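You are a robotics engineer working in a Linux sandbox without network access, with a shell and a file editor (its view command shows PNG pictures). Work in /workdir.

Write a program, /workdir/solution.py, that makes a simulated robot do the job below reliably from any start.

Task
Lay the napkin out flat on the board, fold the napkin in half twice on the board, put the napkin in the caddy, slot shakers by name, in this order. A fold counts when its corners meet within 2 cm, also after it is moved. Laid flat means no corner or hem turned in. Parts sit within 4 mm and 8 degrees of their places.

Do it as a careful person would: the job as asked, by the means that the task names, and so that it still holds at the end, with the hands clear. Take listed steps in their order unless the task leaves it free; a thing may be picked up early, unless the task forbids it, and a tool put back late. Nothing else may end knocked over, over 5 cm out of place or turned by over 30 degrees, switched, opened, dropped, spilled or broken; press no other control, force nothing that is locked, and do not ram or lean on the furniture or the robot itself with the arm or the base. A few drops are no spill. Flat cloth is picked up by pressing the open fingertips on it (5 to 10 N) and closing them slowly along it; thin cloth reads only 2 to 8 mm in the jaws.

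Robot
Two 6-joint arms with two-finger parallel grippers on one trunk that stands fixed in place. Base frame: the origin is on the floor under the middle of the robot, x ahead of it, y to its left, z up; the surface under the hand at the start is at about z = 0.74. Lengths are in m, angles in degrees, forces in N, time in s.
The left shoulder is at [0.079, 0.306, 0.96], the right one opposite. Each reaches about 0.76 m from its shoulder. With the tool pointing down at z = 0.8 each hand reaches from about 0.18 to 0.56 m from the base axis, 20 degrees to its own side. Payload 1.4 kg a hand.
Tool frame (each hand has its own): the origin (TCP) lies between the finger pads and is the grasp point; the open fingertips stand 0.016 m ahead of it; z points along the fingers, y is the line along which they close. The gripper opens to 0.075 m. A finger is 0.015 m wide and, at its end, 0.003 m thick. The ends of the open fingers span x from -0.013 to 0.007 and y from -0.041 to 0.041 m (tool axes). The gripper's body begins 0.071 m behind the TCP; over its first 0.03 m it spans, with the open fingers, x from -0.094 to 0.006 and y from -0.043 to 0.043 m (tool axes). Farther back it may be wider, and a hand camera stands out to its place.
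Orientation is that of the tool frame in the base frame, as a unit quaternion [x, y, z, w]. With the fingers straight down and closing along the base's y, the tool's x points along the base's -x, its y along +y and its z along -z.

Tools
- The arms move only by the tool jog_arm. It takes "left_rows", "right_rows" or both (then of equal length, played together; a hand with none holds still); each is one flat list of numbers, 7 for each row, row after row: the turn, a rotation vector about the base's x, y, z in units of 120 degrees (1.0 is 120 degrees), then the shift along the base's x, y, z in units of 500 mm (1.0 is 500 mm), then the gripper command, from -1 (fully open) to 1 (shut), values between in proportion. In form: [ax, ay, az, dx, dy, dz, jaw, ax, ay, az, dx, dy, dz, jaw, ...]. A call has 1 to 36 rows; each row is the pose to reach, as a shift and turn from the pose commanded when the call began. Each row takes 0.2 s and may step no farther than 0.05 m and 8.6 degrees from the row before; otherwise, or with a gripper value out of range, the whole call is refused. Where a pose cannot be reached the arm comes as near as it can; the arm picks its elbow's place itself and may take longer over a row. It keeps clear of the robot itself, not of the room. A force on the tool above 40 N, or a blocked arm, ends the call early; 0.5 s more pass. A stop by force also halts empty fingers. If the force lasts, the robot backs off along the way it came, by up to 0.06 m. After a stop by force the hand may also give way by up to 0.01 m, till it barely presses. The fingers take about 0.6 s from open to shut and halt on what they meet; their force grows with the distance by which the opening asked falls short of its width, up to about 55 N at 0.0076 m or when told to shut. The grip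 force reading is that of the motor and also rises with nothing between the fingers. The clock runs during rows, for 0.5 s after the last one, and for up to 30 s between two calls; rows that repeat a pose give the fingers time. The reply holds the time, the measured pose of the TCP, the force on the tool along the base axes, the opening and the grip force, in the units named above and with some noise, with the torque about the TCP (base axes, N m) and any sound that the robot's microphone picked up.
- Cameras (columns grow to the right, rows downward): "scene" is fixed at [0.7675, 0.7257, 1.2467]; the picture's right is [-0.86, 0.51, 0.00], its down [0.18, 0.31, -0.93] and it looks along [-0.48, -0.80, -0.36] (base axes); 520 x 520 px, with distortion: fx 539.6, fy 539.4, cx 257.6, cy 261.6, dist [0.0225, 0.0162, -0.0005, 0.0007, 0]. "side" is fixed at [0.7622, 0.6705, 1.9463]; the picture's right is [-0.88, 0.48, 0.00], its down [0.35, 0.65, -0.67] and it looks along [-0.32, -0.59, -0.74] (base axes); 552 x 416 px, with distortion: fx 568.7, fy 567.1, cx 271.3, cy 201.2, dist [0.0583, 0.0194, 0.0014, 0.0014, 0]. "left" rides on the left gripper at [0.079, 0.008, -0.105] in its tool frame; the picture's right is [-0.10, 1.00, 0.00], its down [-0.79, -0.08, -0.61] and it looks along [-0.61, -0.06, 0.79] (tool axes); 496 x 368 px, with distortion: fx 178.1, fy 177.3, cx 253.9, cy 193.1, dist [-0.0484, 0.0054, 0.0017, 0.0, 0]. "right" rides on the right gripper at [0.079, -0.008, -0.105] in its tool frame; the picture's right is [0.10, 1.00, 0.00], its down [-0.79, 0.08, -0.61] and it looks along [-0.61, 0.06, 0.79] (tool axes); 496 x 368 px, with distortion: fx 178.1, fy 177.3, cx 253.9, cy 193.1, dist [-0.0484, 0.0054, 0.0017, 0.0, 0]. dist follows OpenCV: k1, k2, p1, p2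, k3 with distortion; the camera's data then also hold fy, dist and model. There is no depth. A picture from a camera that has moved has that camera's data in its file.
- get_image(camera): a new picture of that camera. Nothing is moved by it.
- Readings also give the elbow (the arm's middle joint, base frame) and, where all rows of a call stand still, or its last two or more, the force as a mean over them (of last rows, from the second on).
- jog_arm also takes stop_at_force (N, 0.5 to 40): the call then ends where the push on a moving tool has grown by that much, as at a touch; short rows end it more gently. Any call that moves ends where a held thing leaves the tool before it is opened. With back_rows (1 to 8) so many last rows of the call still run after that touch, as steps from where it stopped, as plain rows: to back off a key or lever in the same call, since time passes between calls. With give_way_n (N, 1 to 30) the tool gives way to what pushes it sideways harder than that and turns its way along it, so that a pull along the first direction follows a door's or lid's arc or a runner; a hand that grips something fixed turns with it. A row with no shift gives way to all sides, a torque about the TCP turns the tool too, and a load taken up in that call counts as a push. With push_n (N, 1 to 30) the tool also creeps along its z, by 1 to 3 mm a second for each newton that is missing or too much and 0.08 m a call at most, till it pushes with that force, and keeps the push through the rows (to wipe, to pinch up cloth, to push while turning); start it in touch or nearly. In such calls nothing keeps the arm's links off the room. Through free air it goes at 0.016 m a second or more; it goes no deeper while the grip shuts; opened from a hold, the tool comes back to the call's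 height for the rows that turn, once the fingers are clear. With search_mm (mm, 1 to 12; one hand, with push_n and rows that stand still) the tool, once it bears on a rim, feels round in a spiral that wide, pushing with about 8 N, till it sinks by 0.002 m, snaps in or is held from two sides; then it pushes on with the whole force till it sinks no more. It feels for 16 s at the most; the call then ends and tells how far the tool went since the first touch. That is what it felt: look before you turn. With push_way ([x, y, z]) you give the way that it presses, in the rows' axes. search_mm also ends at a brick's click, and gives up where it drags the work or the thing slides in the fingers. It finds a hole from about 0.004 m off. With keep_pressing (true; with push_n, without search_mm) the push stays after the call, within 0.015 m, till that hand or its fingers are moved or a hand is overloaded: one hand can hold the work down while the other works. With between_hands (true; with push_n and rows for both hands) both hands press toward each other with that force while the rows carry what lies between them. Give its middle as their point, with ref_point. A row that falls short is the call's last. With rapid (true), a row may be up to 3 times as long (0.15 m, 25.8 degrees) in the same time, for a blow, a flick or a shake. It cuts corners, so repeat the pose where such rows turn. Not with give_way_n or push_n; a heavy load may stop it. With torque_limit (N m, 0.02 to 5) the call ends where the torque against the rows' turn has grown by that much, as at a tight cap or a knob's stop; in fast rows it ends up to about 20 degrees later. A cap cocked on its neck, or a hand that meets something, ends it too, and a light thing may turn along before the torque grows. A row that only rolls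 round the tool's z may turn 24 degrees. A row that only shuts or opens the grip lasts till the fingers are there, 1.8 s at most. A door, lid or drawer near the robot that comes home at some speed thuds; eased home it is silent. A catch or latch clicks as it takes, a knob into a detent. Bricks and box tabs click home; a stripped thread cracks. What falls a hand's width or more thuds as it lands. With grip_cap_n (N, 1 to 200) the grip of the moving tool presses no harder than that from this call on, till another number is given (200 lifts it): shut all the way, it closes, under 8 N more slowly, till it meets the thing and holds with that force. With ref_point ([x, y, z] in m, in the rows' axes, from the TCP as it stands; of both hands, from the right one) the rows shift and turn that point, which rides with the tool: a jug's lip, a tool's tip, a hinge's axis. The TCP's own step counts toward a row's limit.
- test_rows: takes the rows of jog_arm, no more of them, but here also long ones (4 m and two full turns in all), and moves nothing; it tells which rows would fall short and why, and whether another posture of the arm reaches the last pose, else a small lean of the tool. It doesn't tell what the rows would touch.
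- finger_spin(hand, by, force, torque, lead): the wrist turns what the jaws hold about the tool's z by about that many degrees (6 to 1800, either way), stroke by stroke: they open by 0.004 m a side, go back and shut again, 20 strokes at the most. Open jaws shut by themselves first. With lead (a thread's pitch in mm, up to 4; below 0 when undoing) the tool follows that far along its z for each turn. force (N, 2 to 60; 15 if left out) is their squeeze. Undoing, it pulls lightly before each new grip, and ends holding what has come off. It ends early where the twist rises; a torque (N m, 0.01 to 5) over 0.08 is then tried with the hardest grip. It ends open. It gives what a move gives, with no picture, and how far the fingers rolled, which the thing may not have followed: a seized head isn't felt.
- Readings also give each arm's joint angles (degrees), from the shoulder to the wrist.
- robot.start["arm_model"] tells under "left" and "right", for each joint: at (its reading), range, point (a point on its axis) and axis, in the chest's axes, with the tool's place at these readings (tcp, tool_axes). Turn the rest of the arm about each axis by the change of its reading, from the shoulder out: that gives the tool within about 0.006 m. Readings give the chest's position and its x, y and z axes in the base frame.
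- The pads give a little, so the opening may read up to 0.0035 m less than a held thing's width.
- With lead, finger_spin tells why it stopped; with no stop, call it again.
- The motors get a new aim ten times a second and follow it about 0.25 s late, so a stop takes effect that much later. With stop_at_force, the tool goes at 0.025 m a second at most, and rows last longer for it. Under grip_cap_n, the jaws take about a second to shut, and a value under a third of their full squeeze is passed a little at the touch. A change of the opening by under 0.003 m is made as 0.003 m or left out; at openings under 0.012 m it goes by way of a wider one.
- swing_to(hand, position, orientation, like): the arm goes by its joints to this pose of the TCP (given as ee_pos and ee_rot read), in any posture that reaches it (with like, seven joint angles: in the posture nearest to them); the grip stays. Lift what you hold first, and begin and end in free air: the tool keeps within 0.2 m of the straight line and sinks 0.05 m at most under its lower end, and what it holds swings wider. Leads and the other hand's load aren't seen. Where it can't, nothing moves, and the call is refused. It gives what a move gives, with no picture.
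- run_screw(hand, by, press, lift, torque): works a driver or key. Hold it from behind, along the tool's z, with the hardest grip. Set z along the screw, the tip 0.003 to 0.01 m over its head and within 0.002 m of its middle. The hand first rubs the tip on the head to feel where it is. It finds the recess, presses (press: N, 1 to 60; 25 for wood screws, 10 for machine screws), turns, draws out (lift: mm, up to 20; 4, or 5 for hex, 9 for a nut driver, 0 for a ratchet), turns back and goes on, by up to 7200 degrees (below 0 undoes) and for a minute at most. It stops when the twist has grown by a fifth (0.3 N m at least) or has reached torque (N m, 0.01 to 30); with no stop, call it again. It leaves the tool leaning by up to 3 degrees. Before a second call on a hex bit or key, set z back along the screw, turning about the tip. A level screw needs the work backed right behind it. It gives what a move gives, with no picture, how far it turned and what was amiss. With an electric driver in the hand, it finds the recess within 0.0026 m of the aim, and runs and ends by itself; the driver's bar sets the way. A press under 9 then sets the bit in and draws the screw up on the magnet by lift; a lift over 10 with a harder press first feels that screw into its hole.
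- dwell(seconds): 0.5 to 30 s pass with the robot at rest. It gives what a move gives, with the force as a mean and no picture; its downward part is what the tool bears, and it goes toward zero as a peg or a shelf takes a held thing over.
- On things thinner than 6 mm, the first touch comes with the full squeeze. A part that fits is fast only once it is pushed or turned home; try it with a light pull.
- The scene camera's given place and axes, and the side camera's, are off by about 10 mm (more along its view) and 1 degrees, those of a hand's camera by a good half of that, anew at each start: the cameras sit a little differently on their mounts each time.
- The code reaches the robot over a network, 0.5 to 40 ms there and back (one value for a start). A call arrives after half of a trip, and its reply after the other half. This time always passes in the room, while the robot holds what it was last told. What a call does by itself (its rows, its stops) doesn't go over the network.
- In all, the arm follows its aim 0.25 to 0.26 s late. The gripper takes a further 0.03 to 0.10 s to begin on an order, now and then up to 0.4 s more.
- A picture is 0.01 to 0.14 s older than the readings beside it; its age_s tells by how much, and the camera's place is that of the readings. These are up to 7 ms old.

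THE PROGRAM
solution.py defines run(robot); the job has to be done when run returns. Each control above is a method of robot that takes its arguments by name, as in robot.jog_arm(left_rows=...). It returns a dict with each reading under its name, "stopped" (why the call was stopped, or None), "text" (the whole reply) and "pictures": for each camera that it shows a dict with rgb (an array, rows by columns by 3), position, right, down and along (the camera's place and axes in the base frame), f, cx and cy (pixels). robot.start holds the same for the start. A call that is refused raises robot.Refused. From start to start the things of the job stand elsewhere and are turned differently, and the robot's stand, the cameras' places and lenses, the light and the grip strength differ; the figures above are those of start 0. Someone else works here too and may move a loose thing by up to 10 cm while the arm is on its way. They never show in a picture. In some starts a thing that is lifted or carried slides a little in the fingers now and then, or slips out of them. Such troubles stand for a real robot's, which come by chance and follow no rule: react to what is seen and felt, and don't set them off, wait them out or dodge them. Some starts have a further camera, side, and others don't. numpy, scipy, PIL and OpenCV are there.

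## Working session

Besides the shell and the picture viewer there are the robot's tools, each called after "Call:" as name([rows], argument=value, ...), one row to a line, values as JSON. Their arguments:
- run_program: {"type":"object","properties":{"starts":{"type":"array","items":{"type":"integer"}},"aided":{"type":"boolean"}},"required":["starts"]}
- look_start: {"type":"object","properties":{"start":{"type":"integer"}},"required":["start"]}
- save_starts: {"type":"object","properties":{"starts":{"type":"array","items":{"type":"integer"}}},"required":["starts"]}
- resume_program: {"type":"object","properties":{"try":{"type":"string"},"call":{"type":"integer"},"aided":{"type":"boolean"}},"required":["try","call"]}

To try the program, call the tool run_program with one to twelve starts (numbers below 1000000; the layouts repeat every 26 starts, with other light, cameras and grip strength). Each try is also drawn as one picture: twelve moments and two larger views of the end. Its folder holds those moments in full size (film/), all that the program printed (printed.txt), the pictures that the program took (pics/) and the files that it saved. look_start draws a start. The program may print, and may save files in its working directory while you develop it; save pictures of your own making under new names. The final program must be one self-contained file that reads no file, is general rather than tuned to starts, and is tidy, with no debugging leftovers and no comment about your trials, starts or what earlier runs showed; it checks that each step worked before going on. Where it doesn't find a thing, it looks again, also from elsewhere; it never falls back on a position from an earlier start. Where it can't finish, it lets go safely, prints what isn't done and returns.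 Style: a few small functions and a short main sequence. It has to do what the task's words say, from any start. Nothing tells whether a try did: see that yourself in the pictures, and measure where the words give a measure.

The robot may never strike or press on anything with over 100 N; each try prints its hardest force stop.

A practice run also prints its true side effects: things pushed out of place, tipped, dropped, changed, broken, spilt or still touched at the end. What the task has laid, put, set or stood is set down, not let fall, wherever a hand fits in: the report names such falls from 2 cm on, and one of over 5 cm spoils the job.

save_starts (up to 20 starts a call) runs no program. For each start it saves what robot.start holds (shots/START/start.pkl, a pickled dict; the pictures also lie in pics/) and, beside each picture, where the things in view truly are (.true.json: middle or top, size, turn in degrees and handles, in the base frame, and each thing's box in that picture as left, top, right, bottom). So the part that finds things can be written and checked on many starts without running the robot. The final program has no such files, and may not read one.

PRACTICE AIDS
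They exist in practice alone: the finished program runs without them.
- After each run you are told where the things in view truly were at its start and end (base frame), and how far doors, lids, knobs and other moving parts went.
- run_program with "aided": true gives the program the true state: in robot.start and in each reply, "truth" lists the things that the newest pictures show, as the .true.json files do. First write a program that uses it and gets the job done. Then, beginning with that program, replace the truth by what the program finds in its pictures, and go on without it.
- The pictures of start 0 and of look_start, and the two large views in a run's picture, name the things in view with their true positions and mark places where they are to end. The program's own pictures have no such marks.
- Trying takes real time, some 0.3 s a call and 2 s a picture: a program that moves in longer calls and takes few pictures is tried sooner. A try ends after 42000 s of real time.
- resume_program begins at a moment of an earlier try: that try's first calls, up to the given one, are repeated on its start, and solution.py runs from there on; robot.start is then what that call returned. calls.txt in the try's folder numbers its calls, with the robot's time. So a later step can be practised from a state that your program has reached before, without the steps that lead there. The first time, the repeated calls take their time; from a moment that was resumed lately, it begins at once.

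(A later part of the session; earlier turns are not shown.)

```bash
cd /workdir; cat exp/r6.py; cat exp/base.py; cat exp/wrap.py
```

```text
def clock(): log("clock", time.strftime("%H:%M:%S"), round(time.process_time()))
VARIANTS = [dict(LIGHT_GRIP=1.5, HOLDS=(0, 0)), dict(LIGHT_GRIP=3, HOLDS=(0, 0)), dict(LIGHT_GRIP=0, HOLDS=(0.0015, 0.0018)), dict(LIGHT_GRIP=2, HOLDS=(0.001, 0.001))]
def slipping(rig, hand, path):
    note = lambda: log("  slip", rig.gap(hand), rig.reading[hand + "_finger_force"], rig.reading[hand + "_contact_force"], rig.reading[other(hand) + "_contact_force"])
    note(); probe("eased")
    for k, T in enumerate([path[0], shifted(path[0], 0.4 * (path[1] - path[0])[:3, 3]), path[1]]):
        stop = rig.go({hand: T}, 0.04); note(); probe("slip%d" % k)
def experiment(robot):
    V = VARIANTS[ORDER.index(START) % 4]; log("V", V); globals().update(V)
    CAP[0] = 290; WALL[0] = time.time() + 42 * 60; clock()
    rig = Rig(robot); survey(rig); RIG[:] = [rig]
    side = 1 if board_top(rig)[1, 3] > 0.055 else -1; log("side", side)
    n = fold_once(rig); clock(); CAP[0] = 400
    try: n = fold_again(rig, n, side)
    finally: clock()
    if spread(truth("napkin", "own_corners")) > 70: return
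    TAG[0] = "carry"; put_in_caddy(rig, n, side)
    log("in caddy", mm(apply(np.linalg.inv(compartment(rig)), truth_now(rig)))); clock()
ORDER = [3250 + L for L in (0, 1, 2, 3, 6, 7, 11, 9, 14, 19, 23, 22)]
X, Y = np.eye(3)[:2]
START = int(os.getcwd().split("start")[-1].split("_")[0]) if "start" in os.getcwd() else 0
def state(rig, tag, cams=()):
    for c in cams or ("scene",):
        im = SPY[0].get_image(camera=c)["pictures"][c]["rgb"]
        if cams: cv2.imwrite("s%03d_%s_%s.png" % (SPY[0].n, tag, c), im[..., ::-1])
    C = truth("napkin", "own_corners"); B = truth("board", "top")
    d = lambda i, j: int(round(1000 * np.linalg.norm(C[i] - C[j])))
    log("@" + tag, ((C - B) * 1000).round().astype(int).tolist(), "sides", [d(0, 1), d(1, 2), d(2, 3), d(3, 0)], "diag", [d(0, 2), d(1, 3)],
        "open", truth("napkin", "lies_open"), "top", int(1000 * (truth("napkin", "top_z") - BOARD_Z)))
    return C
def resumed(robot, run, k):
    import glob
    return restore(robot, sorted(glob.glob("/workdir/runs/%s_start%d/cp*.pkl" % (run, START)))[k], START)[0]
def variant():
    L = open("/workdir/tmp/queue.txt").read().split("\n"); open("/workdir/tmp/queue.txt", "w").write("\n".join(L[1:]))
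    log("variant", L[0]); return eval("dict(" + L[0] + ")")
def spread(C):
    return int(1000 * max(np.linalg.norm(a - b) for a in C for b in C))

def truth_now(rig):
    SPY[0].get_image(camera="scene"); return truth("napkin", "own_corners")
def pairs(rig, tag):
    """corners relative to the board, in the order far-left, near-left, near-right, far-right of the flat napkin"""
    C = truth_now(rig)[[1, 2, 3, 0]]; D = ((C - board_top(rig)[:3, 3]) * 1000).round().astype(int)
    log("#" + tag, D.tolist(), "L", (D[0] - D[1]).tolist(), "R", (D[3] - D[2]).tolist(), "spread", spread(C)); return C
AID = [True]
def note(rig, tag, views, napkin=None, point=None):
    C = None
    line = ""
    if SPY[0].truth:
        C = truth("napkin", "own_corners"); B = board_top(rig)[:3, 3]
        err = [int(1000 * np.linalg.norm((C - p)[:, :2], axis=1).min()) for p in napkin.corners] if napkin else None
        line = "z%s open %.2f err %s" % (((C - B)[:, 2] * 1000).round().astype(int), truth("napkin", "lies_open"), np.array(err))
    if napkin: log("@" + tag[:6], line, "A%.2f" % napkin.area, (napkin.sides() * 1000).astype(int), "b%s" % np.array([int(1000 * napkin.bluntness(k)) for k in range(4)]))
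    pickle.dump(dict(views=[dict(v.__dict__, rgb=v.rgb.astype(np.float16), free=v.free.astype(np.uint8)) for v in views], state=rig.world.state, C=C, open=truth("napkin", "lies_open") if C is not None else 0), open("k%03d_%s.pkl" % (SPY[0].n, tag), "wb"))
    z = BOARD_Z if point is None else point[2]
    g = Grid(board_top(rig)[:3, 3] if point is None else point, (0.44, 0.44) if point is None else (0.3, 0.3), 0.001); P = [g.picture(v, z + 0.002) for v in views]
    w = [s * (1e-6 + np.exp(-np.linalg.norm(g.xy - v.place[:2] - [0.05, 0], axis=-1) / 0.01 + 20)) for (c, s), v in zip(P, views)]
    im = np.clip(sum(c * k[..., None] for (c, s), k in zip(P, w)) / (sum(w)[..., None] + 1e-12), 0, 255).astype(np.uint8)[..., ::-1].copy()
    for c in [] if C is None else C: cv2.circle(im, tuple(int(k) for k in g.cell(c)[::-1]), 4, (0, 255, 0), 1)
    for c in napkin.corners if napkin else []: cv2.circle(im, tuple(int(k) for k in g.cell(c)[::-1]), 2, (255, 255, 0), -1)
    cv2.imwrite("s%03d_%s.png" % (SPY[0].n, tag), im[::-1, ::-1]); checkpoint(rig)
TAG = ["start"]
_nob = napkin_on_board
def napkin_on_board(rig, views):
    n = _nob(rig, views); RIG[:] = [rig]; note(rig, TAG[0], views, n); return n
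_pick_up = pick_up
ROCK = []
def rocked(rig, axes): ROCK.append([round(float(a @ rig.reading[h + "_torque"]) * 100) for h, a in axes.items()] + [round(rig.reading[h + "_contact_force"][2]) for h in axes])
def pick_up(rig, pinches, *a, **k):
    ROCK[:] = []; ok = _pick_up(rig, pinches, *a, **k); log("rock", np.array(ROCK).T.tolist())
    log("pick", ok, [(h[0], "t%d" % round(np.degrees(np.arccos(-p.pose(rig, h)[2, 2]))), ((rig.tip(h) - p.middle - p.drift * p.bite)[:2] * 1000).round().astype(int).tolist(), rig.gap(h)) for h, p in pinches.items()])
    return ok
def tagged(name):
    f = globals()[name]
    def g(*a, **k):
        TAG[0] = name[:11]; return f(*a, **k)
    globals()[name] = g
for name in ("draw_corners_out", "unroll_corner", "first_fold", "push_away", "second_fold"): tagged(name)

def peeked(rig, hand, seen, spot, outward, both):
    snap2("peek", hand); C = truth("napkin", "own_corners"); near = np.argsort(np.linalg.norm((C - spot)[:, :2], axis=1))[:2]
    really = (C[near, 2] - BOARD_Z).min() > 0.025
    log("peek", both, really, seen and round(1000 * (seen.farthest(outward) - spot) @ outward), mm(C[near] - rig.tip(hand)), rig.gap(hand)); return both
def closed_truly(rig):
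    return round(heading_of(truth("napkin") - truth("napkin", "own_corners").mean(0)))
def mm(v): return (np.asarray(v) * 1000).round().astype(int).tolist()
def snap2(tag, cam="scene"):
    im = SPY[0].get_image(camera=cam)["pictures"][cam]
    if cam != "scene":
        return cv2.imwrite("s%03d_%s.png" % (SPY[0].n, tag), cv2.resize(im["rgb"][10:330, 94:414], (440, 440))[..., ::-1])
    v = View(im); u = v.project(truth("napkin", "own_corners").mean(0) + 0.02 * UP).astype(int)
    a = np.pad(im["rgb"], ((120, 120), (120, 120), (0, 0)))[u[1]:u[1] + 240, u[0]:u[0] + 240]
    if a.size: cv2.imwrite("s%03d_%s.png" % (SPY[0].n, tag), cv2.resize(a, (440, 440))[..., ::-1])
def probe(tag):
    rig = RIG[0]; snap2("p" + tag); C = truth("napkin", "own_corners"); B = board_top(rig)[:3, 3]
    log("#" + tag, ((C - B) * 1000).round().astype(int).tolist(), "tips", [((rig.tip(h) - B) * 1000).round().astype(int).tolist() for h in HANDS], [rig.gap(h) for h in HANDS]); return C
def result(rig, tag):
    C = truth_now(rig); D = ((C - board_top(rig)[:3, 3]) * 1000).round().astype(int)
    order = min(([0, 1, 2, 3], [0, 3, 1, 2], [0, 2, 1, 3]), key=lambda o: np.linalg.norm(D[o[0]] - D[o[1]]) + np.linalg.norm(D[o[2]] - D[o[3]]))
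    log("=" + tag, D.tolist(), "pairs", [(D[order[k]] - D[order[k + 1]]).tolist() for k in (0, 2)], "spread", spread(C), "open", truth("napkin", "lies_open"), "top", int(1000 * (truth("napkin", "top_z") - BOARD_Z)))

def shaker_truth(rig):
    SPY[0].get_image(camera="scene"); return {t["name"].split()[0]: t for t in SPY[0].truth if t["name"].endswith("shaker")}
def in_caddy(p):
    c = [t for t in SPY[0].truth + SPY[0].start.get("truth", []) if t["name"] == "caddy"][0]; o = np.array(c["top"]) + [0.036, 0, -0.006] if "top" in c else np.array(c["centre"]) - [0, 0, 0.015]
    return np.array(p) - o
def held_truth():
    S = [t for t in SPY[0].truth if t["name"].endswith("shaker")]
    t = max(S, key=lambda t: t["centre"][2]) if HELD[0] is None else ([t for t in S if t["name"].startswith(HELD[0])] or [None])[0]
    return t and (t["name"][:3], (in_caddy(t["centre"]) * 1000).round().astype(int).tolist(), t["tilt"])
HELD = [None]
def aligned(rig, hand, miss):
    if SPY[0].truth: log("  miss", (miss * 1000).round(1), "true", held_truth(), "gap", rig.gap(hand))
def pressed(rig, hand, h):
    snap2("pressed", hand)
    if SPY[0].truth: log("  pressed %.1f" % (h * 1000), "true", held_truth(), "F", rig.reading[hand + "_contact_force"])
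def taken(rig, hand, tilt, name):
    HELD[0] = name; log("taken", hand, tilt, name, hand and rig.gap(hand), hand and hand in rig.loads and (rig.loads[hand][8:].mean(0) * 1000).round(1)); checkpoint(rig)
_look = Rig.look
def look(self, hand, rough=False):
    v = _look(self, hand, rough)
    if any(n > 25 and f < 0.3 * n for f, n in v.edge_counts.values()): log("few edges", {k: (int(a), int(b)) for k, (a, b) in v.edge_counts.items()})
    if TAG[0] == "shakers":
        pickle.dump(dict(view=dict(v.__dict__, rgb=v.rgb.astype(np.float16), free=v.free.astype(np.uint8)), state=self.world.state, hand=hand, truth=SPY[0].truth, load=self.loads.get(hand)), open("v%03d.pkl" % SPY[0].n, "wb"))
    return v
Rig.look = look
_cbp = cap_by_parallax
def cap_by_parallax(views, near):
    r = _cbp(views, near); log("  cap", None if r is None else ((r - near) * 1000).round(1), None if r is None else round(r[2], 3)); return r
def stage(rig, name, f, *a):
    try: return f(rig, *a)
    except Unfinished as e: log("UNFINISHED", name, e)
def saved_napkin(rig, run, call):
    import glob
    views = []
    for d in pickle.load(open(glob.glob("/workdir/runs/%s_start%d/k%03d_*.pkl" % (run, START, call))[0], "rb"))["views"]:
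        v = View.__new__(View); v.__dict__.update(d, rgb=d["rgb"].astype(np.float32), free=d["free"].astype(np.float32)); views.append(v)
    return _nob(rig, views)
def at_call(robot, run, call):
    rig = restore(robot, "/workdir/runs/%s_start%d/cp%03d.pkl" % (run, START, call), START)[0]; log("clock", time.strftime("%H:%M:%S")); return rig
def relook(rig, hand):
    try: napkin_on_board(rig, [rig.look(hand)])
    except Exception as e: log("relook", e)
```

Call:
run_program(starts=[3250,3251,3252,3253,3256,3257,3261,3259,3264,3269,3273,3272], aided=true)

```text
start 3250: the program ran to its end; ended at 291 s after 219 calls; force stops 0; side effects: napkin is still touched; picture: runs/121_start3250/film.png
truly, at the start (base frame, m): napkin middle [0.439, -0.191, 0.775], its own corners [[0.584, -0.25, 0.775], [0.532, -0.057, 0.763], [0.321, -0.192, 0.763], [0.351, -0.325, 0.763]], 45% lying open; board top [0.41, -0.222, 0.762], turned -89.0 degrees; caddy top [0.353, -0.57, 0.746], turned -90.0 degrees; cheese shaker middle [0.553, 0.094, 0.778], turned 83.0 degrees; chili shaker middle [0.3, 0.094, 0.788], turned 155.0 degrees; basil shaker middle [0.451, 0.136, 0.788], turned 156.0 degrees; garlic shaker middle [0.352, 0.026, 0.788], turned -140.0 degrees; fennel shaker middle [0.382, 0.163, 0.788], turned 89.0 degrees; board middle [0.41, -0.222, 0.751], turned -89.0 degrees; shaker stand middle [0.356, 0.102, 0.753], turned -83.0 degrees; caddy middle [0.389, -0.57, 0.755], turned -90.0 degrees
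truly, at the end (base frame, m): napkin middle [0.433, -0.231, 0.79], its own corners [[0.314, -0.397, 0.763], [0.31, -0.08, 0.763], [0.447, -0.09, 0.885], [0.439, -0.381, 0.863]], 58% lying open; board top [0.41, -0.222, 0.762], turned -89.0 degrees; caddy top [0.353, -0.57, 0.746], turned -90.0 degrees; cheese shaker middle [0.553, 0.094, 0.778], turned 83.0 degrees; chili shaker middle [0.3, 0.094, 0.788], turned 155.0 degrees; basil shaker middle [0.451, 0.136, 0.788], turned 156.0 degrees; garlic shaker middle [0.352, 0.026, 0.788], turned -140.0 degrees; fennel shaker middle [0.382, 0.163, 0.788], turned 89.0 degrees; board middle [0.41, -0.222, 0.751], turned -89.0 degrees; caddy middle [0.389, -0.57, 0.755], turned -90.0 degrees; shaker stand middle [0.356, 0.102, 0.753], turned -83.0 degrees

start 3251: the program ran to its end; ended at 290 s after 196 calls; force stops 0; side effects: none; picture: runs/121_start3251/film.png
truly, at the start (base frame, m): napkin middle [0.496, -0.012, 0.775], its own corners [[0.64, -0.062, 0.776], [0.584, 0.123, 0.763], [0.383, -0.027, 0.764], [0.418, -0.154, 0.763]], 43% lying open; board top [0.502, -0.015, 0.762], turned -91.0 degrees; caddy top [0.453, -0.37, 0.746], turned -90.0 degrees; cheese shaker middle [0.559, 0.274, 0.788], turned -91.0 degrees; chili shaker middle [0.401, 0.349, 0.788], turned -55.0 degrees; basil shaker middle [0.656, 0.322, 0.778], turned 171.0 degrees; garlic shaker middle [0.388, 0.241, 0.788], turned -71.0 degrees; fennel shaker middle [0.476, 0.354, 0.788], turned 112.0 degrees; board middle [0.502, -0.015, 0.751], turned -91.0 degrees; shaker stand middle [0.47, 0.316, 0.753], turned -91.0 degrees; caddy middle [0.489, -0.37, 0.755], turned -90.0 degrees
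truly, at the end (base frame, m): napkin middle [0.475, 0.003, 0.763], its own corners [[0.63, -0.171, 0.763], [0.642, 0.151, 0.763], [0.326, 0.157, 0.763], [0.322, -0.149, 0.769]], 97% lying open; board top [0.502, -0.015, 0.762], turned -91.0 degrees; caddy top [0.453, -0.37, 0.746], turned -90.0 degrees; cheese shaker middle [0.56, 0.274, 0.788], turned -91.0 degrees; chili shaker middle [0.401, 0.349, 0.788], turned -55.0 degrees; basil shaker middle [0.656, 0.322, 0.778], turned 171.0 degrees; garlic shaker middle [0.407, 0.202, 0.773], turned -72.0 degrees; fennel shaker middle [0.476, 0.354, 0.788], turned 112.0 degrees; board middle [0.502, -0.015, 0.751], turned -91.0 degrees; shaker stand middle [0.47, 0.316, 0.753], turned -91.0 degrees; caddy middle [0.489, -0.37, 0.755], turned -90.0 degrees

start 3252: the program ran to its end; ended at 291 s after 178 calls; force stops 0; side effects: none; picture: runs/121_start3252/film.png
truly, at the start (base frame, m): napkin middle [0.481, 0.127, 0.775], its own corners [[0.637, 0.094, 0.763], [0.554, 0.27, 0.763], [0.365, 0.101, 0.765], [0.424, -0.023, 0.763]], 45% lying open; board top [0.515, 0.082, 0.762], turned -90.0 degrees; caddy top [0.453, -0.27, 0.746], turned -90.0 degrees; cheese shaker middle [0.625, 0.341, 0.788], turned 95.0 degrees; chili shaker middle [0.319, 0.401, 0.778], turned -155.0 degrees; basil shaker middle [0.598, 0.429, 0.788], turned 10.0 degrees; garlic shaker middle [0.419, 0.372, 0.788], turned -5.0 degrees; fennel shaker middle [0.486, 0.45, 0.788], turned 114.0 degrees; board middle [0.515, 0.082, 0.751], turned -90.0 degrees; shaker stand middle [0.518, 0.405, 0.753], turned -88.0 degrees; caddy middle [0.489, -0.27, 0.755], turned -90.0 degrees
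truly, at the end (base frame, m): napkin middle [0.556, 0.031, 0.765], its own corners [[0.503, -0.138, 0.74], [0.461, 0.109, 0.763], [0.508, 0.174, 0.767], [0.63, -0.099, 0.772]], 54% lying open; board top [0.515, 0.082, 0.762], turned -90.0 degrees; caddy top [0.453, -0.27, 0.746], turned -90.0 degrees; cheese shaker middle [0.625, 0.341, 0.788], turned 95.0 degrees; chili shaker middle [0.319, 0.401, 0.778], turned -155.0 degrees; basil shaker middle [0.598, 0.429, 0.788], turned 10.0 degrees; garlic shaker middle [0.419, 0.372, 0.788], turned -5.0 degrees; fennel shaker middle [0.486, 0.45, 0.788], turned 114.0 degrees; board middle [0.515, 0.082, 0.751], turned -90.0 degrees; caddy middle [0.489, -0.27, 0.755], turned -90.0 degrees; shaker stand middle [0.518, 0.405, 0.753], turned -88.0 degrees

start 3253: the program ran to its end; ended at 341 s after 250 calls; force stops 0; side effects: napkin is still touched; picture: runs/121_start3253/film.png
truly, at the start (base frame, m): napkin middle [0.457, -0.03, 0.777], its own corners [[0.617, -0.031, 0.776], [0.494, 0.124, 0.763], [0.33, -0.081, 0.767], [0.425, -0.174, 0.763]], 41% lying open; board top [0.463, -0.058, 0.762], turned -92.0 degrees; caddy top [0.403, -0.42, 0.746], turned -90.0 degrees; cheese shaker middle [0.551, 0.263, 0.788], turned -9.0 degrees; chili shaker middle [0.356, 0.306, 0.788], turned -79.0 degrees; basil shaker middle [0.509, 0.315, 0.788], turned 32.0 degrees; garlic shaker middle [0.33, 0.196, 0.788], turned 52.0 degrees; fennel shaker middle [0.422, 0.328, 0.788], turned -25.0 degrees; board middle [0.463, -0.058, 0.751], turned -92.0 degrees; shaker stand middle [0.432, 0.282, 0.753], turned -79.0 degrees
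truly, at the end (base frame, m): napkin middle [0.39, -0.07, 0.764], its own corners [[0.33, -0.236, 0.763], [0.316, 0.075, 0.77], [0.307, 0.022, 0.769], [0.338, -0.235, 0.764]], 50% lying open; board top [0.463, -0.058, 0.762], turned -92.0 degrees; caddy top [0.403, -0.42, 0.746], turned -90.0 degrees; cheese shaker middle [0.551, 0.263, 0.788], turned -9.0 degrees; chili shaker middle [0.356, 0.306, 0.788], turned -79.0 degrees; basil shaker middle [0.509, 0.315, 0.788], turned 32.0 degrees; garlic shaker middle [0.329, 0.202, 0.788], turned 51.0 degrees; fennel shaker middle [0.422, 0.328, 0.788], turned -25.0 degrees; board middle [0.463, -0.058, 0.751], turned -92.0 degrees; shaker stand middle [0.432, 0.283, 0.753], turned -79.0 degrees

start 3256: the program ran to its end; ended at 233 s after 182 calls; force stops 0; side effects: none; picture: runs/121_start3256/film.png
truly, at the start (base frame, m): napkin middle [0.531, -0.107, 0.776], its own corners [[0.679, -0.158, 0.776], [0.619, 0.028, 0.763], [0.41, -0.119, 0.763], [0.446, -0.243, 0.763]], 44% lying open; board top [0.514, -0.116, 0.762], turned -89.0 degrees; caddy top [0.453, -0.47, 0.746], turned -90.0 degrees; cheese shaker middle [0.52, 0.219, 0.788], turned 86.0 degrees; chili shaker middle [0.365, 0.276, 0.788], turned -92.0 degrees; basil shaker middle [0.622, 0.268, 0.778], turned 176.0 degrees; garlic shaker middle [0.371, 0.168, 0.788], turned 78.0 degrees; fennel shaker middle [0.433, 0.243, 0.788], turned -12.0 degrees; board middle [0.514, -0.116, 0.751], turned -89.0 degrees; shaker stand middle [0.459, 0.234, 0.753], turned -92.0 degrees
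truly, at the end (base frame, m): napkin middle [0.452, -0.18, 0.767], its own corners [[0.336, -0.206, 0.763], [0.403, -0.208, 0.775], [0.386, -0.28, 0.763], [0.347, -0.214, 0.763]], 28% lying open; board top [0.514, -0.116, 0.762], turned -89.0 degrees; caddy top [0.453, -0.47, 0.746], turned -90.0 degrees; cheese shaker middle [0.52, 0.219, 0.788], turned 86.0 degrees; chili shaker middle [0.365, 0.276, 0.788], turned -92.0 degrees; basil shaker middle [0.622, 0.268, 0.778], turned 176.0 degrees; garlic shaker middle [0.371, 0.168, 0.788], turned 78.0 degrees; fennel shaker middle [0.433, 0.243, 0.788], turned -12.0 degrees; board middle [0.514, -0.116, 0.751], turned -89.0 degrees; caddy middle [0.489, -0.47, 0.755], turned -90.0 degrees; shaker stand middle [0.459, 0.234, 0.753], turned -92.0 degrees

start 3257: the program ran to its end; ended at 293 s after 233 calls; force stops 0; side effects: none; picture: runs/121_start3257/film.png
truly, at the start (base frame, m): napkin middle [0.411, 0.031, 0.775], its own corners [[0.547, -0.047, 0.777], [0.526, 0.146, 0.763], [0.293, 0.042, 0.763], [0.308, -0.086, 0.763]], 43% lying open; board top [0.409, -0.005, 0.762], turned -90.0 degrees; caddy top [0.353, -0.37, 0.746], turned -90.0 degrees; cheese shaker middle [0.482, 0.283, 0.788], turned 172.0 degrees; chili shaker middle [0.281, 0.364, 0.788], turned -1.0 degrees; basil shaker middle [0.501, 0.37, 0.788], turned 93.0 degrees; garlic shaker middle [0.351, 0.264, 0.788], turned 51.0 degrees; fennel shaker middle [0.422, 0.32, 0.788], turned 15.0 degrees; board middle [0.409, -0.005, 0.751], turned -90.0 degrees; shaker stand middle [0.411, 0.341, 0.753], turned -86.0 degrees; caddy middle [0.389, -0.37, 0.755], turned -90.0 degrees
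truly, at the end (base frame, m): napkin middle [0.398, 0.001, 0.764], its own corners [[0.34, -0.168, 0.763], [0.343, 0.139, 0.763], [0.311, 0.12, 0.763], [0.341, -0.161, 0.777]], 52% lying open; board top [0.409, -0.005, 0.762], turned -90.0 degrees; caddy top [0.353, -0.37, 0.746], turned -90.0 degrees; cheese shaker middle [0.482, 0.283, 0.788], turned 172.0 degrees; chili shaker middle [0.281, 0.364, 0.788], turned -1.0 degrees; basil shaker middle [0.501, 0.37, 0.788], turned 93.0 degrees; garlic shaker middle [0.351, 0.264, 0.788], turned 51.0 degrees; fennel shaker middle [0.422, 0.32, 0.788], turned 15.0 degrees; board middle [0.409, -0.005, 0.751], turned -90.0 degrees; shaker stand middle [0.411, 0.341, 0.753], turned -86.0 degrees; caddy middle [0.389, -0.37, 0.755], turned -90.0 degrees

start 3261: the program ran to its end; ended at 341 s after 256 calls; force stops 0; side effects: folding board is still touched; napkin is still touched; picture: runs/121_start3261/film.png
truly, at the start (base frame, m): napkin middle [0.53, -0.154, 0.775], its own corners [[0.679, -0.209, 0.777], [0.632, -0.024, 0.763], [0.412, -0.16, 0.763], [0.441, -0.286, 0.763]], 44% lying open; board top [0.504, -0.099, 0.762], turned -93.0 degrees; caddy top [0.453, -0.47, 0.746], turned -90.0 degrees; cheese shaker middle [0.649, 0.159, 0.778], turned -107.0 degrees; chili shaker middle [0.396, 0.263, 0.788], turned -92.0 degrees; basil shaker middle [0.622, 0.279, 0.778], turned 14.0 degrees; garlic shaker middle [0.418, 0.155, 0.788], turned 117.0 degrees; fennel shaker middle [0.547, 0.232, 0.788], turned -118.0 degrees; board middle [0.504, -0.099, 0.751], turned -93.0 degrees; shaker stand middle [0.462, 0.216, 0.753], turned -88.0 degrees; caddy middle [0.489, -0.47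, 0.755], turned -90.0 degrees
truly, at the end (base frame, m): napkin middle [0.439, -0.112, 0.764], its own corners [[0.373, -0.275, 0.763], [0.364, 0.022, 0.77], [0.344, 0.012, 0.768], [0.383, -0.272, 0.764]], 50% lying open; board top [0.504, -0.099, 0.762], turned -93.0 degrees; caddy top [0.453, -0.47, 0.746], turned -90.0 degrees; cheese shaker middle [0.649, 0.159, 0.778], turned -107.0 degrees; chili shaker middle [0.396, 0.263, 0.788], turned -92.0 degrees; basil shaker middle [0.622, 0.279, 0.778], turned 14.0 degrees; garlic shaker middle [0.441, 0.142, 0.788], turned 118.0 degrees; fennel shaker middle [0.548, 0.232, 0.788], turned -118.0 degrees; board middle [0.504, -0.099, 0.751], turned -93.0 degrees; shaker stand middle [0.462, 0.216, 0.753], turned -88.0 degrees

start 3259: the program ran to its end; ended at 290 s after 205 calls; force stops 0; side effects: napkin is still touched; picture: runs/121_start3259/film.png
truly, at the start (base frame, m): napkin middle [0.436, 0.174, 0.776], its own corners [[0.573, 0.097, 0.774], [0.563, 0.211, 0.793], [0.315, 0.196, 0.763], [0.329, 0.057, 0.763]], 40% lying open; board top [0.441, 0.137, 0.762], turned -90.0 degrees; caddy top [0.403, -0.22, 0.746], turned -90.0 degrees; cheese shaker middle [0.464, 0.389, 0.788], turned -164.0 degrees; chili shaker middle [0.338, 0.529, 0.788], turned 32.0 degrees; basil shaker middle [0.505, 0.513, 0.788], turned -115.0 degrees; garlic shaker middle [0.311, 0.392, 0.788], turned -165.0 degrees; fennel shaker middle [0.425, 0.504, 0.788], turned -175.0 degrees; shaker stand middle [0.405, 0.459, 0.753], turned -91.0 degrees; board middle [0.441, 0.137, 0.751], turned -90.0 degrees; caddy middle [0.439, -0.22, 0.755], turned -90.0 degrees
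truly, at the end (base frame, m): napkin middle [0.385, 0.108, 0.762], its own corners [[0.519, -0.083, 0.762], [0.57, 0.233, 0.763], [0.258, 0.288, 0.763], [0.229, -0.023, 0.728]], 97% lying open; board top [0.441, 0.137, 0.762], turned -90.0 degrees; caddy top [0.403, -0.22, 0.746], turned -90.0 degrees; cheese shaker middle [0.464, 0.389, 0.788], turned -164.0 degrees; chili shaker middle [0.338, 0.529, 0.788], turned 32.0 degrees; basil shaker middle [0.505, 0.513, 0.788], turned -115.0 degrees; garlic shaker middle [0.311, 0.392, 0.788], turned -165.0 degrees; fennel shaker middle [0.425, 0.504, 0.788], turned -175.0 degrees; board middle [0.441, 0.137, 0.751], turned -90.0 degrees; caddy middle [0.439, -0.22, 0.755], turned -90.0 degrees

start 3264: the program ran to its end; ended at 291 s after 225 calls; force stops 0; side effects: napkin is still touched; picture: runs/121_start3264/film.png
truly, at the start (base frame, m): napkin middle [0.396, 0.222, 0.775], its own corners [[0.543, 0.162, 0.776], [0.494, 0.35, 0.763], [0.271, 0.222, 0.763], [0.297, 0.1, 0.763]], 44% lying open; board top [0.402, 0.197, 0.762], turned -89.0 degrees; caddy top [0.353, -0.17, 0.746], turned -90.0 degrees; cheese shaker middle [0.458, 0.458, 0.788], turned -66.0 degrees; chili shaker middle [0.266, 0.518, 0.788], turned 17.0 degrees; basil shaker middle [0.473, 0.543, 0.788], turned -91.0 degrees; garlic shaker middle [0.326, 0.467, 0.788], turned -91.0 degrees; fennel shaker middle [0.408, 0.574, 0.788], turned -41.0 degrees; board middle [0.402, 0.197, 0.751], turned -89.0 degrees; caddy middle [0.389, -0.17, 0.755], turned -90.0 degrees; shaker stand middle [0.397, 0.505, 0.753], turned -91.0 degrees
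truly, at the end (base frame, m): napkin middle [0.373, 0.19, 0.764], its own corners [[0.293, 0.031, 0.763], [0.305, 0.349, 0.763], [0.29, 0.334, 0.765], [0.305, 0.033, 0.786]], 51% lying open; board top [0.402, 0.197, 0.762], turned -89.0 degrees; caddy top [0.353, -0.17, 0.746], turned -90.0 degrees; cheese shaker middle [0.458, 0.458, 0.788], turned -66.0 degrees; chili shaker middle [0.266, 0.518, 0.788], turned 17.0 degrees; basil shaker middle [0.473, 0.543, 0.788], turned -91.0 degrees; garlic shaker middle [0.326, 0.467, 0.788], turned -91.0 degrees; fennel shaker middle [0.408, 0.574, 0.788], turned -41.0 degrees; shaker stand middle [0.397, 0.505, 0.753], turned -91.0 degrees; board middle [0.402, 0.197, 0.751], turned -89.0 degrees; caddy middle [0.389, -0.17, 0.755], turned -90.0 degrees

start 3269: the program ran to its end; ended at 288 s after 209 calls; force stops 0; side effects: napkin is still touched; picture: runs/121_start3269/film.png
truly, at the start (base frame, m): napkin middle [0.456, 0.025, 0.775], its own corners [[0.607, 0.0, 0.776], [0.532, 0.173, 0.763], [0.348, -0.003, 0.763], [0.396, -0.126, 0.763]], 46% lying open; board top [0.459, 0.045, 0.762], turned -90.0 degrees; caddy top [0.403, -0.32, 0.746], turned -90.0 degrees; cheese shaker middle [0.514, 0.318, 0.788], turned 32.0 degrees; chili shaker middle [0.306, 0.413, 0.788], turned -118.0 degrees; basil shaker middle [0.612, 0.428, 0.778], turned -118.0 degrees; garlic shaker middle [0.324, 0.344, 0.788], turned -110.0 degrees; fennel shaker middle [0.406, 0.372, 0.788], turned 66.0 degrees; board middle [0.459, 0.045, 0.751], turned -90.0 degrees; shaker stand middle [0.423, 0.379, 0.753], turned -82.0 degrees; caddy middle [0.439, -0.32, 0.755], turned -90.0 degrees
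truly, at the end (base frame, m): napkin middle [0.392, 0.017, 0.768], its own corners [[0.312, -0.059, 0.763], [0.338, -0.039, 0.779], [0.307, -0.034, 0.796], [0.327, -0.059, 0.768]], 25% lying open; board top [0.459, 0.045, 0.762], turned -90.0 degrees; caddy top [0.403, -0.32, 0.746], turned -90.0 degrees; cheese shaker middle [0.514, 0.318, 0.788], turned 32.0 degrees; chili shaker middle [0.306, 0.413, 0.788], turned -118.0 degrees; basil shaker middle [0.612, 0.428, 0.778], turned -118.0 degrees; garlic shaker middle [0.324, 0.344, 0.788], turned -110.0 degrees; fennel shaker middle [0.406, 0.372, 0.788], turned 66.0 degrees; board middle [0.459, 0.045, 0.751], turned -90.0 degrees; caddy middle [0.439, -0.32, 0.755], turned -90.0 degrees; shaker stand middle [0.423, 0.379, 0.753], turned -82.0 degrees

start 3273: the program ran to its end; ended at 291 s after 217 calls; force stops 0; side effects: none; picture: runs/121_start3273/film.png
truly, at the start (base frame, m): napkin middle [0.338, -0.255, 0.775], its own corners [[0.468, -0.34, 0.776], [0.452, -0.145, 0.763], [0.223, -0.241, 0.763], [0.226, -0.37, 0.763]], 43% lying open; board top [0.346, -0.262, 0.762], turned -90.0 degrees; caddy top [0.303, -0.62, 0.746], turned -90.0 degrees; cheese shaker middle [0.412, 0.017, 0.788], turned 111.0 degrees; chili shaker middle [0.247, 0.064, 0.788], turned -58.0 degrees; basil shaker middle [0.423, 0.079, 0.788], turned -49.0 degrees; garlic shaker middle [0.302, 0.03, 0.788], turned -96.0 degrees; fennel shaker middle [0.365, 0.115, 0.788], turned 113.0 degrees; shaker stand middle [0.376, 0.062, 0.753], turned -96.0 degrees; board middle [0.346, -0.262, 0.751], turned -90.0 degrees; caddy middle [0.339, -0.62, 0.755], turned -90.0 degrees
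truly, at the end (base frame, m): napkin middle [0.29, -0.207, 0.766], its own corners [[0.485, -0.267, 0.763], [0.3, -0.016, 0.741], [0.168, -0.159, 0.763], [0.329, -0.372, 0.763]], 62% lying open; board top [0.346, -0.262, 0.762], turned -90.0 degrees; caddy top [0.303, -0.62, 0.746], turned -90.0 degrees; cheese shaker middle [0.412, 0.017, 0.788], turned 111.0 degrees; chili shaker middle [0.247, 0.064, 0.788], turned -58.0 degrees; basil shaker middle [0.423, 0.079, 0.788], turned -49.0 degrees; garlic shaker middle [0.302, 0.03, 0.788], turned -96.0 degrees; fennel shaker middle [0.365, 0.115, 0.788], turned 113.0 degrees; board middle [0.346, -0.262, 0.751], turned -90.0 degrees; shaker stand middle [0.376, 0.062, 0.753], turned -96.0 degrees; caddy middle [0.339, -0.62, 0.755], turned -90.0 degrees

start 3272: the program ran to its end; ended at 283 s after 211 calls; force stops 0; side effects: napkin is still touched; picture: runs/121_start3272/film.png
truly, at the start (base frame, m): napkin middle [0.46, -0.122, 0.775], its own corners [[0.611, -0.167, 0.776], [0.546, 0.018, 0.763], [0.326, -0.133, 0.763], [0.382, -0.263, 0.763]], 44% lying open; board top [0.457, -0.111, 0.762], turned -88.0 degrees; caddy top [0.403, -0.47, 0.746], turned -90.0 degrees; cheese shaker middle [0.534, 0.148, 0.788], turned -69.0 degrees; chili shaker middle [0.409, 0.229, 0.788], turned -87.0 degrees; basil shaker middle [0.555, 0.253, 0.788], turned 16.0 degrees; garlic shaker middle [0.277, 0.186, 0.778], turned 125.0 degrees; fennel shaker middle [0.472, 0.225, 0.788], turned -28.0 degrees; board middle [0.457, -0.111, 0.751], turned -88.0 degrees; shaker stand middle [0.446, 0.201, 0.753], turned -89.0 degrees; caddy middle [0.439, -0.47, 0.755], turned -90.0 degrees
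truly, at the end (base frame, m): napkin middle [0.394, -0.173, 0.77], its own corners [[0.301, -0.226, 0.763], [0.337, -0.232, 0.772], [0.32, -0.19, 0.79], [0.321, -0.239, 0.772]], 23% lying open; board top [0.457, -0.111, 0.762], turned -88.0 degrees; caddy top [0.403, -0.47, 0.746], turned -90.0 degrees; cheese shaker middle [0.534, 0.148, 0.788], turned -69.0 degrees; chili shaker middle [0.409, 0.229, 0.788], turned -87.0 degrees; basil shaker middle [0.555, 0.253, 0.788], turned 16.0 degrees; garlic shaker middle [0.277, 0.186, 0.778], turned 125.0 degrees; fennel shaker middle [0.472, 0.225, 0.788], turned -28.0 degrees; board middle [0.457, -0.111, 0.751], turned -88.0 degrees; caddy middle [0.439, -0.47, 0.755], turned -90.0 degrees; shaker stand middle [0.446, 0.201, 0.753], turned -89.0 degrees
```

```bash
cd /workdir; for s in 3250 3251 3252 3253 3256 3257 3261 3259 3264 3269 3273 3272; do echo "== $s"; grep -E "^(V |clock|side|  slip|#eased|#slip|#freeA|#low|#placed|=|far tip|unroll|UNFIN|in caddy|Unfin|.*Error|CAP|cap)" runs/121_start$s/printed.txt | cut -c1-230; done
```

```text
== 3250
== 3251
== 3252
== 3253
== 3256
== 3257
== 3261
== 3259
== 3264
== 3269
== 3273
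== 3272
```

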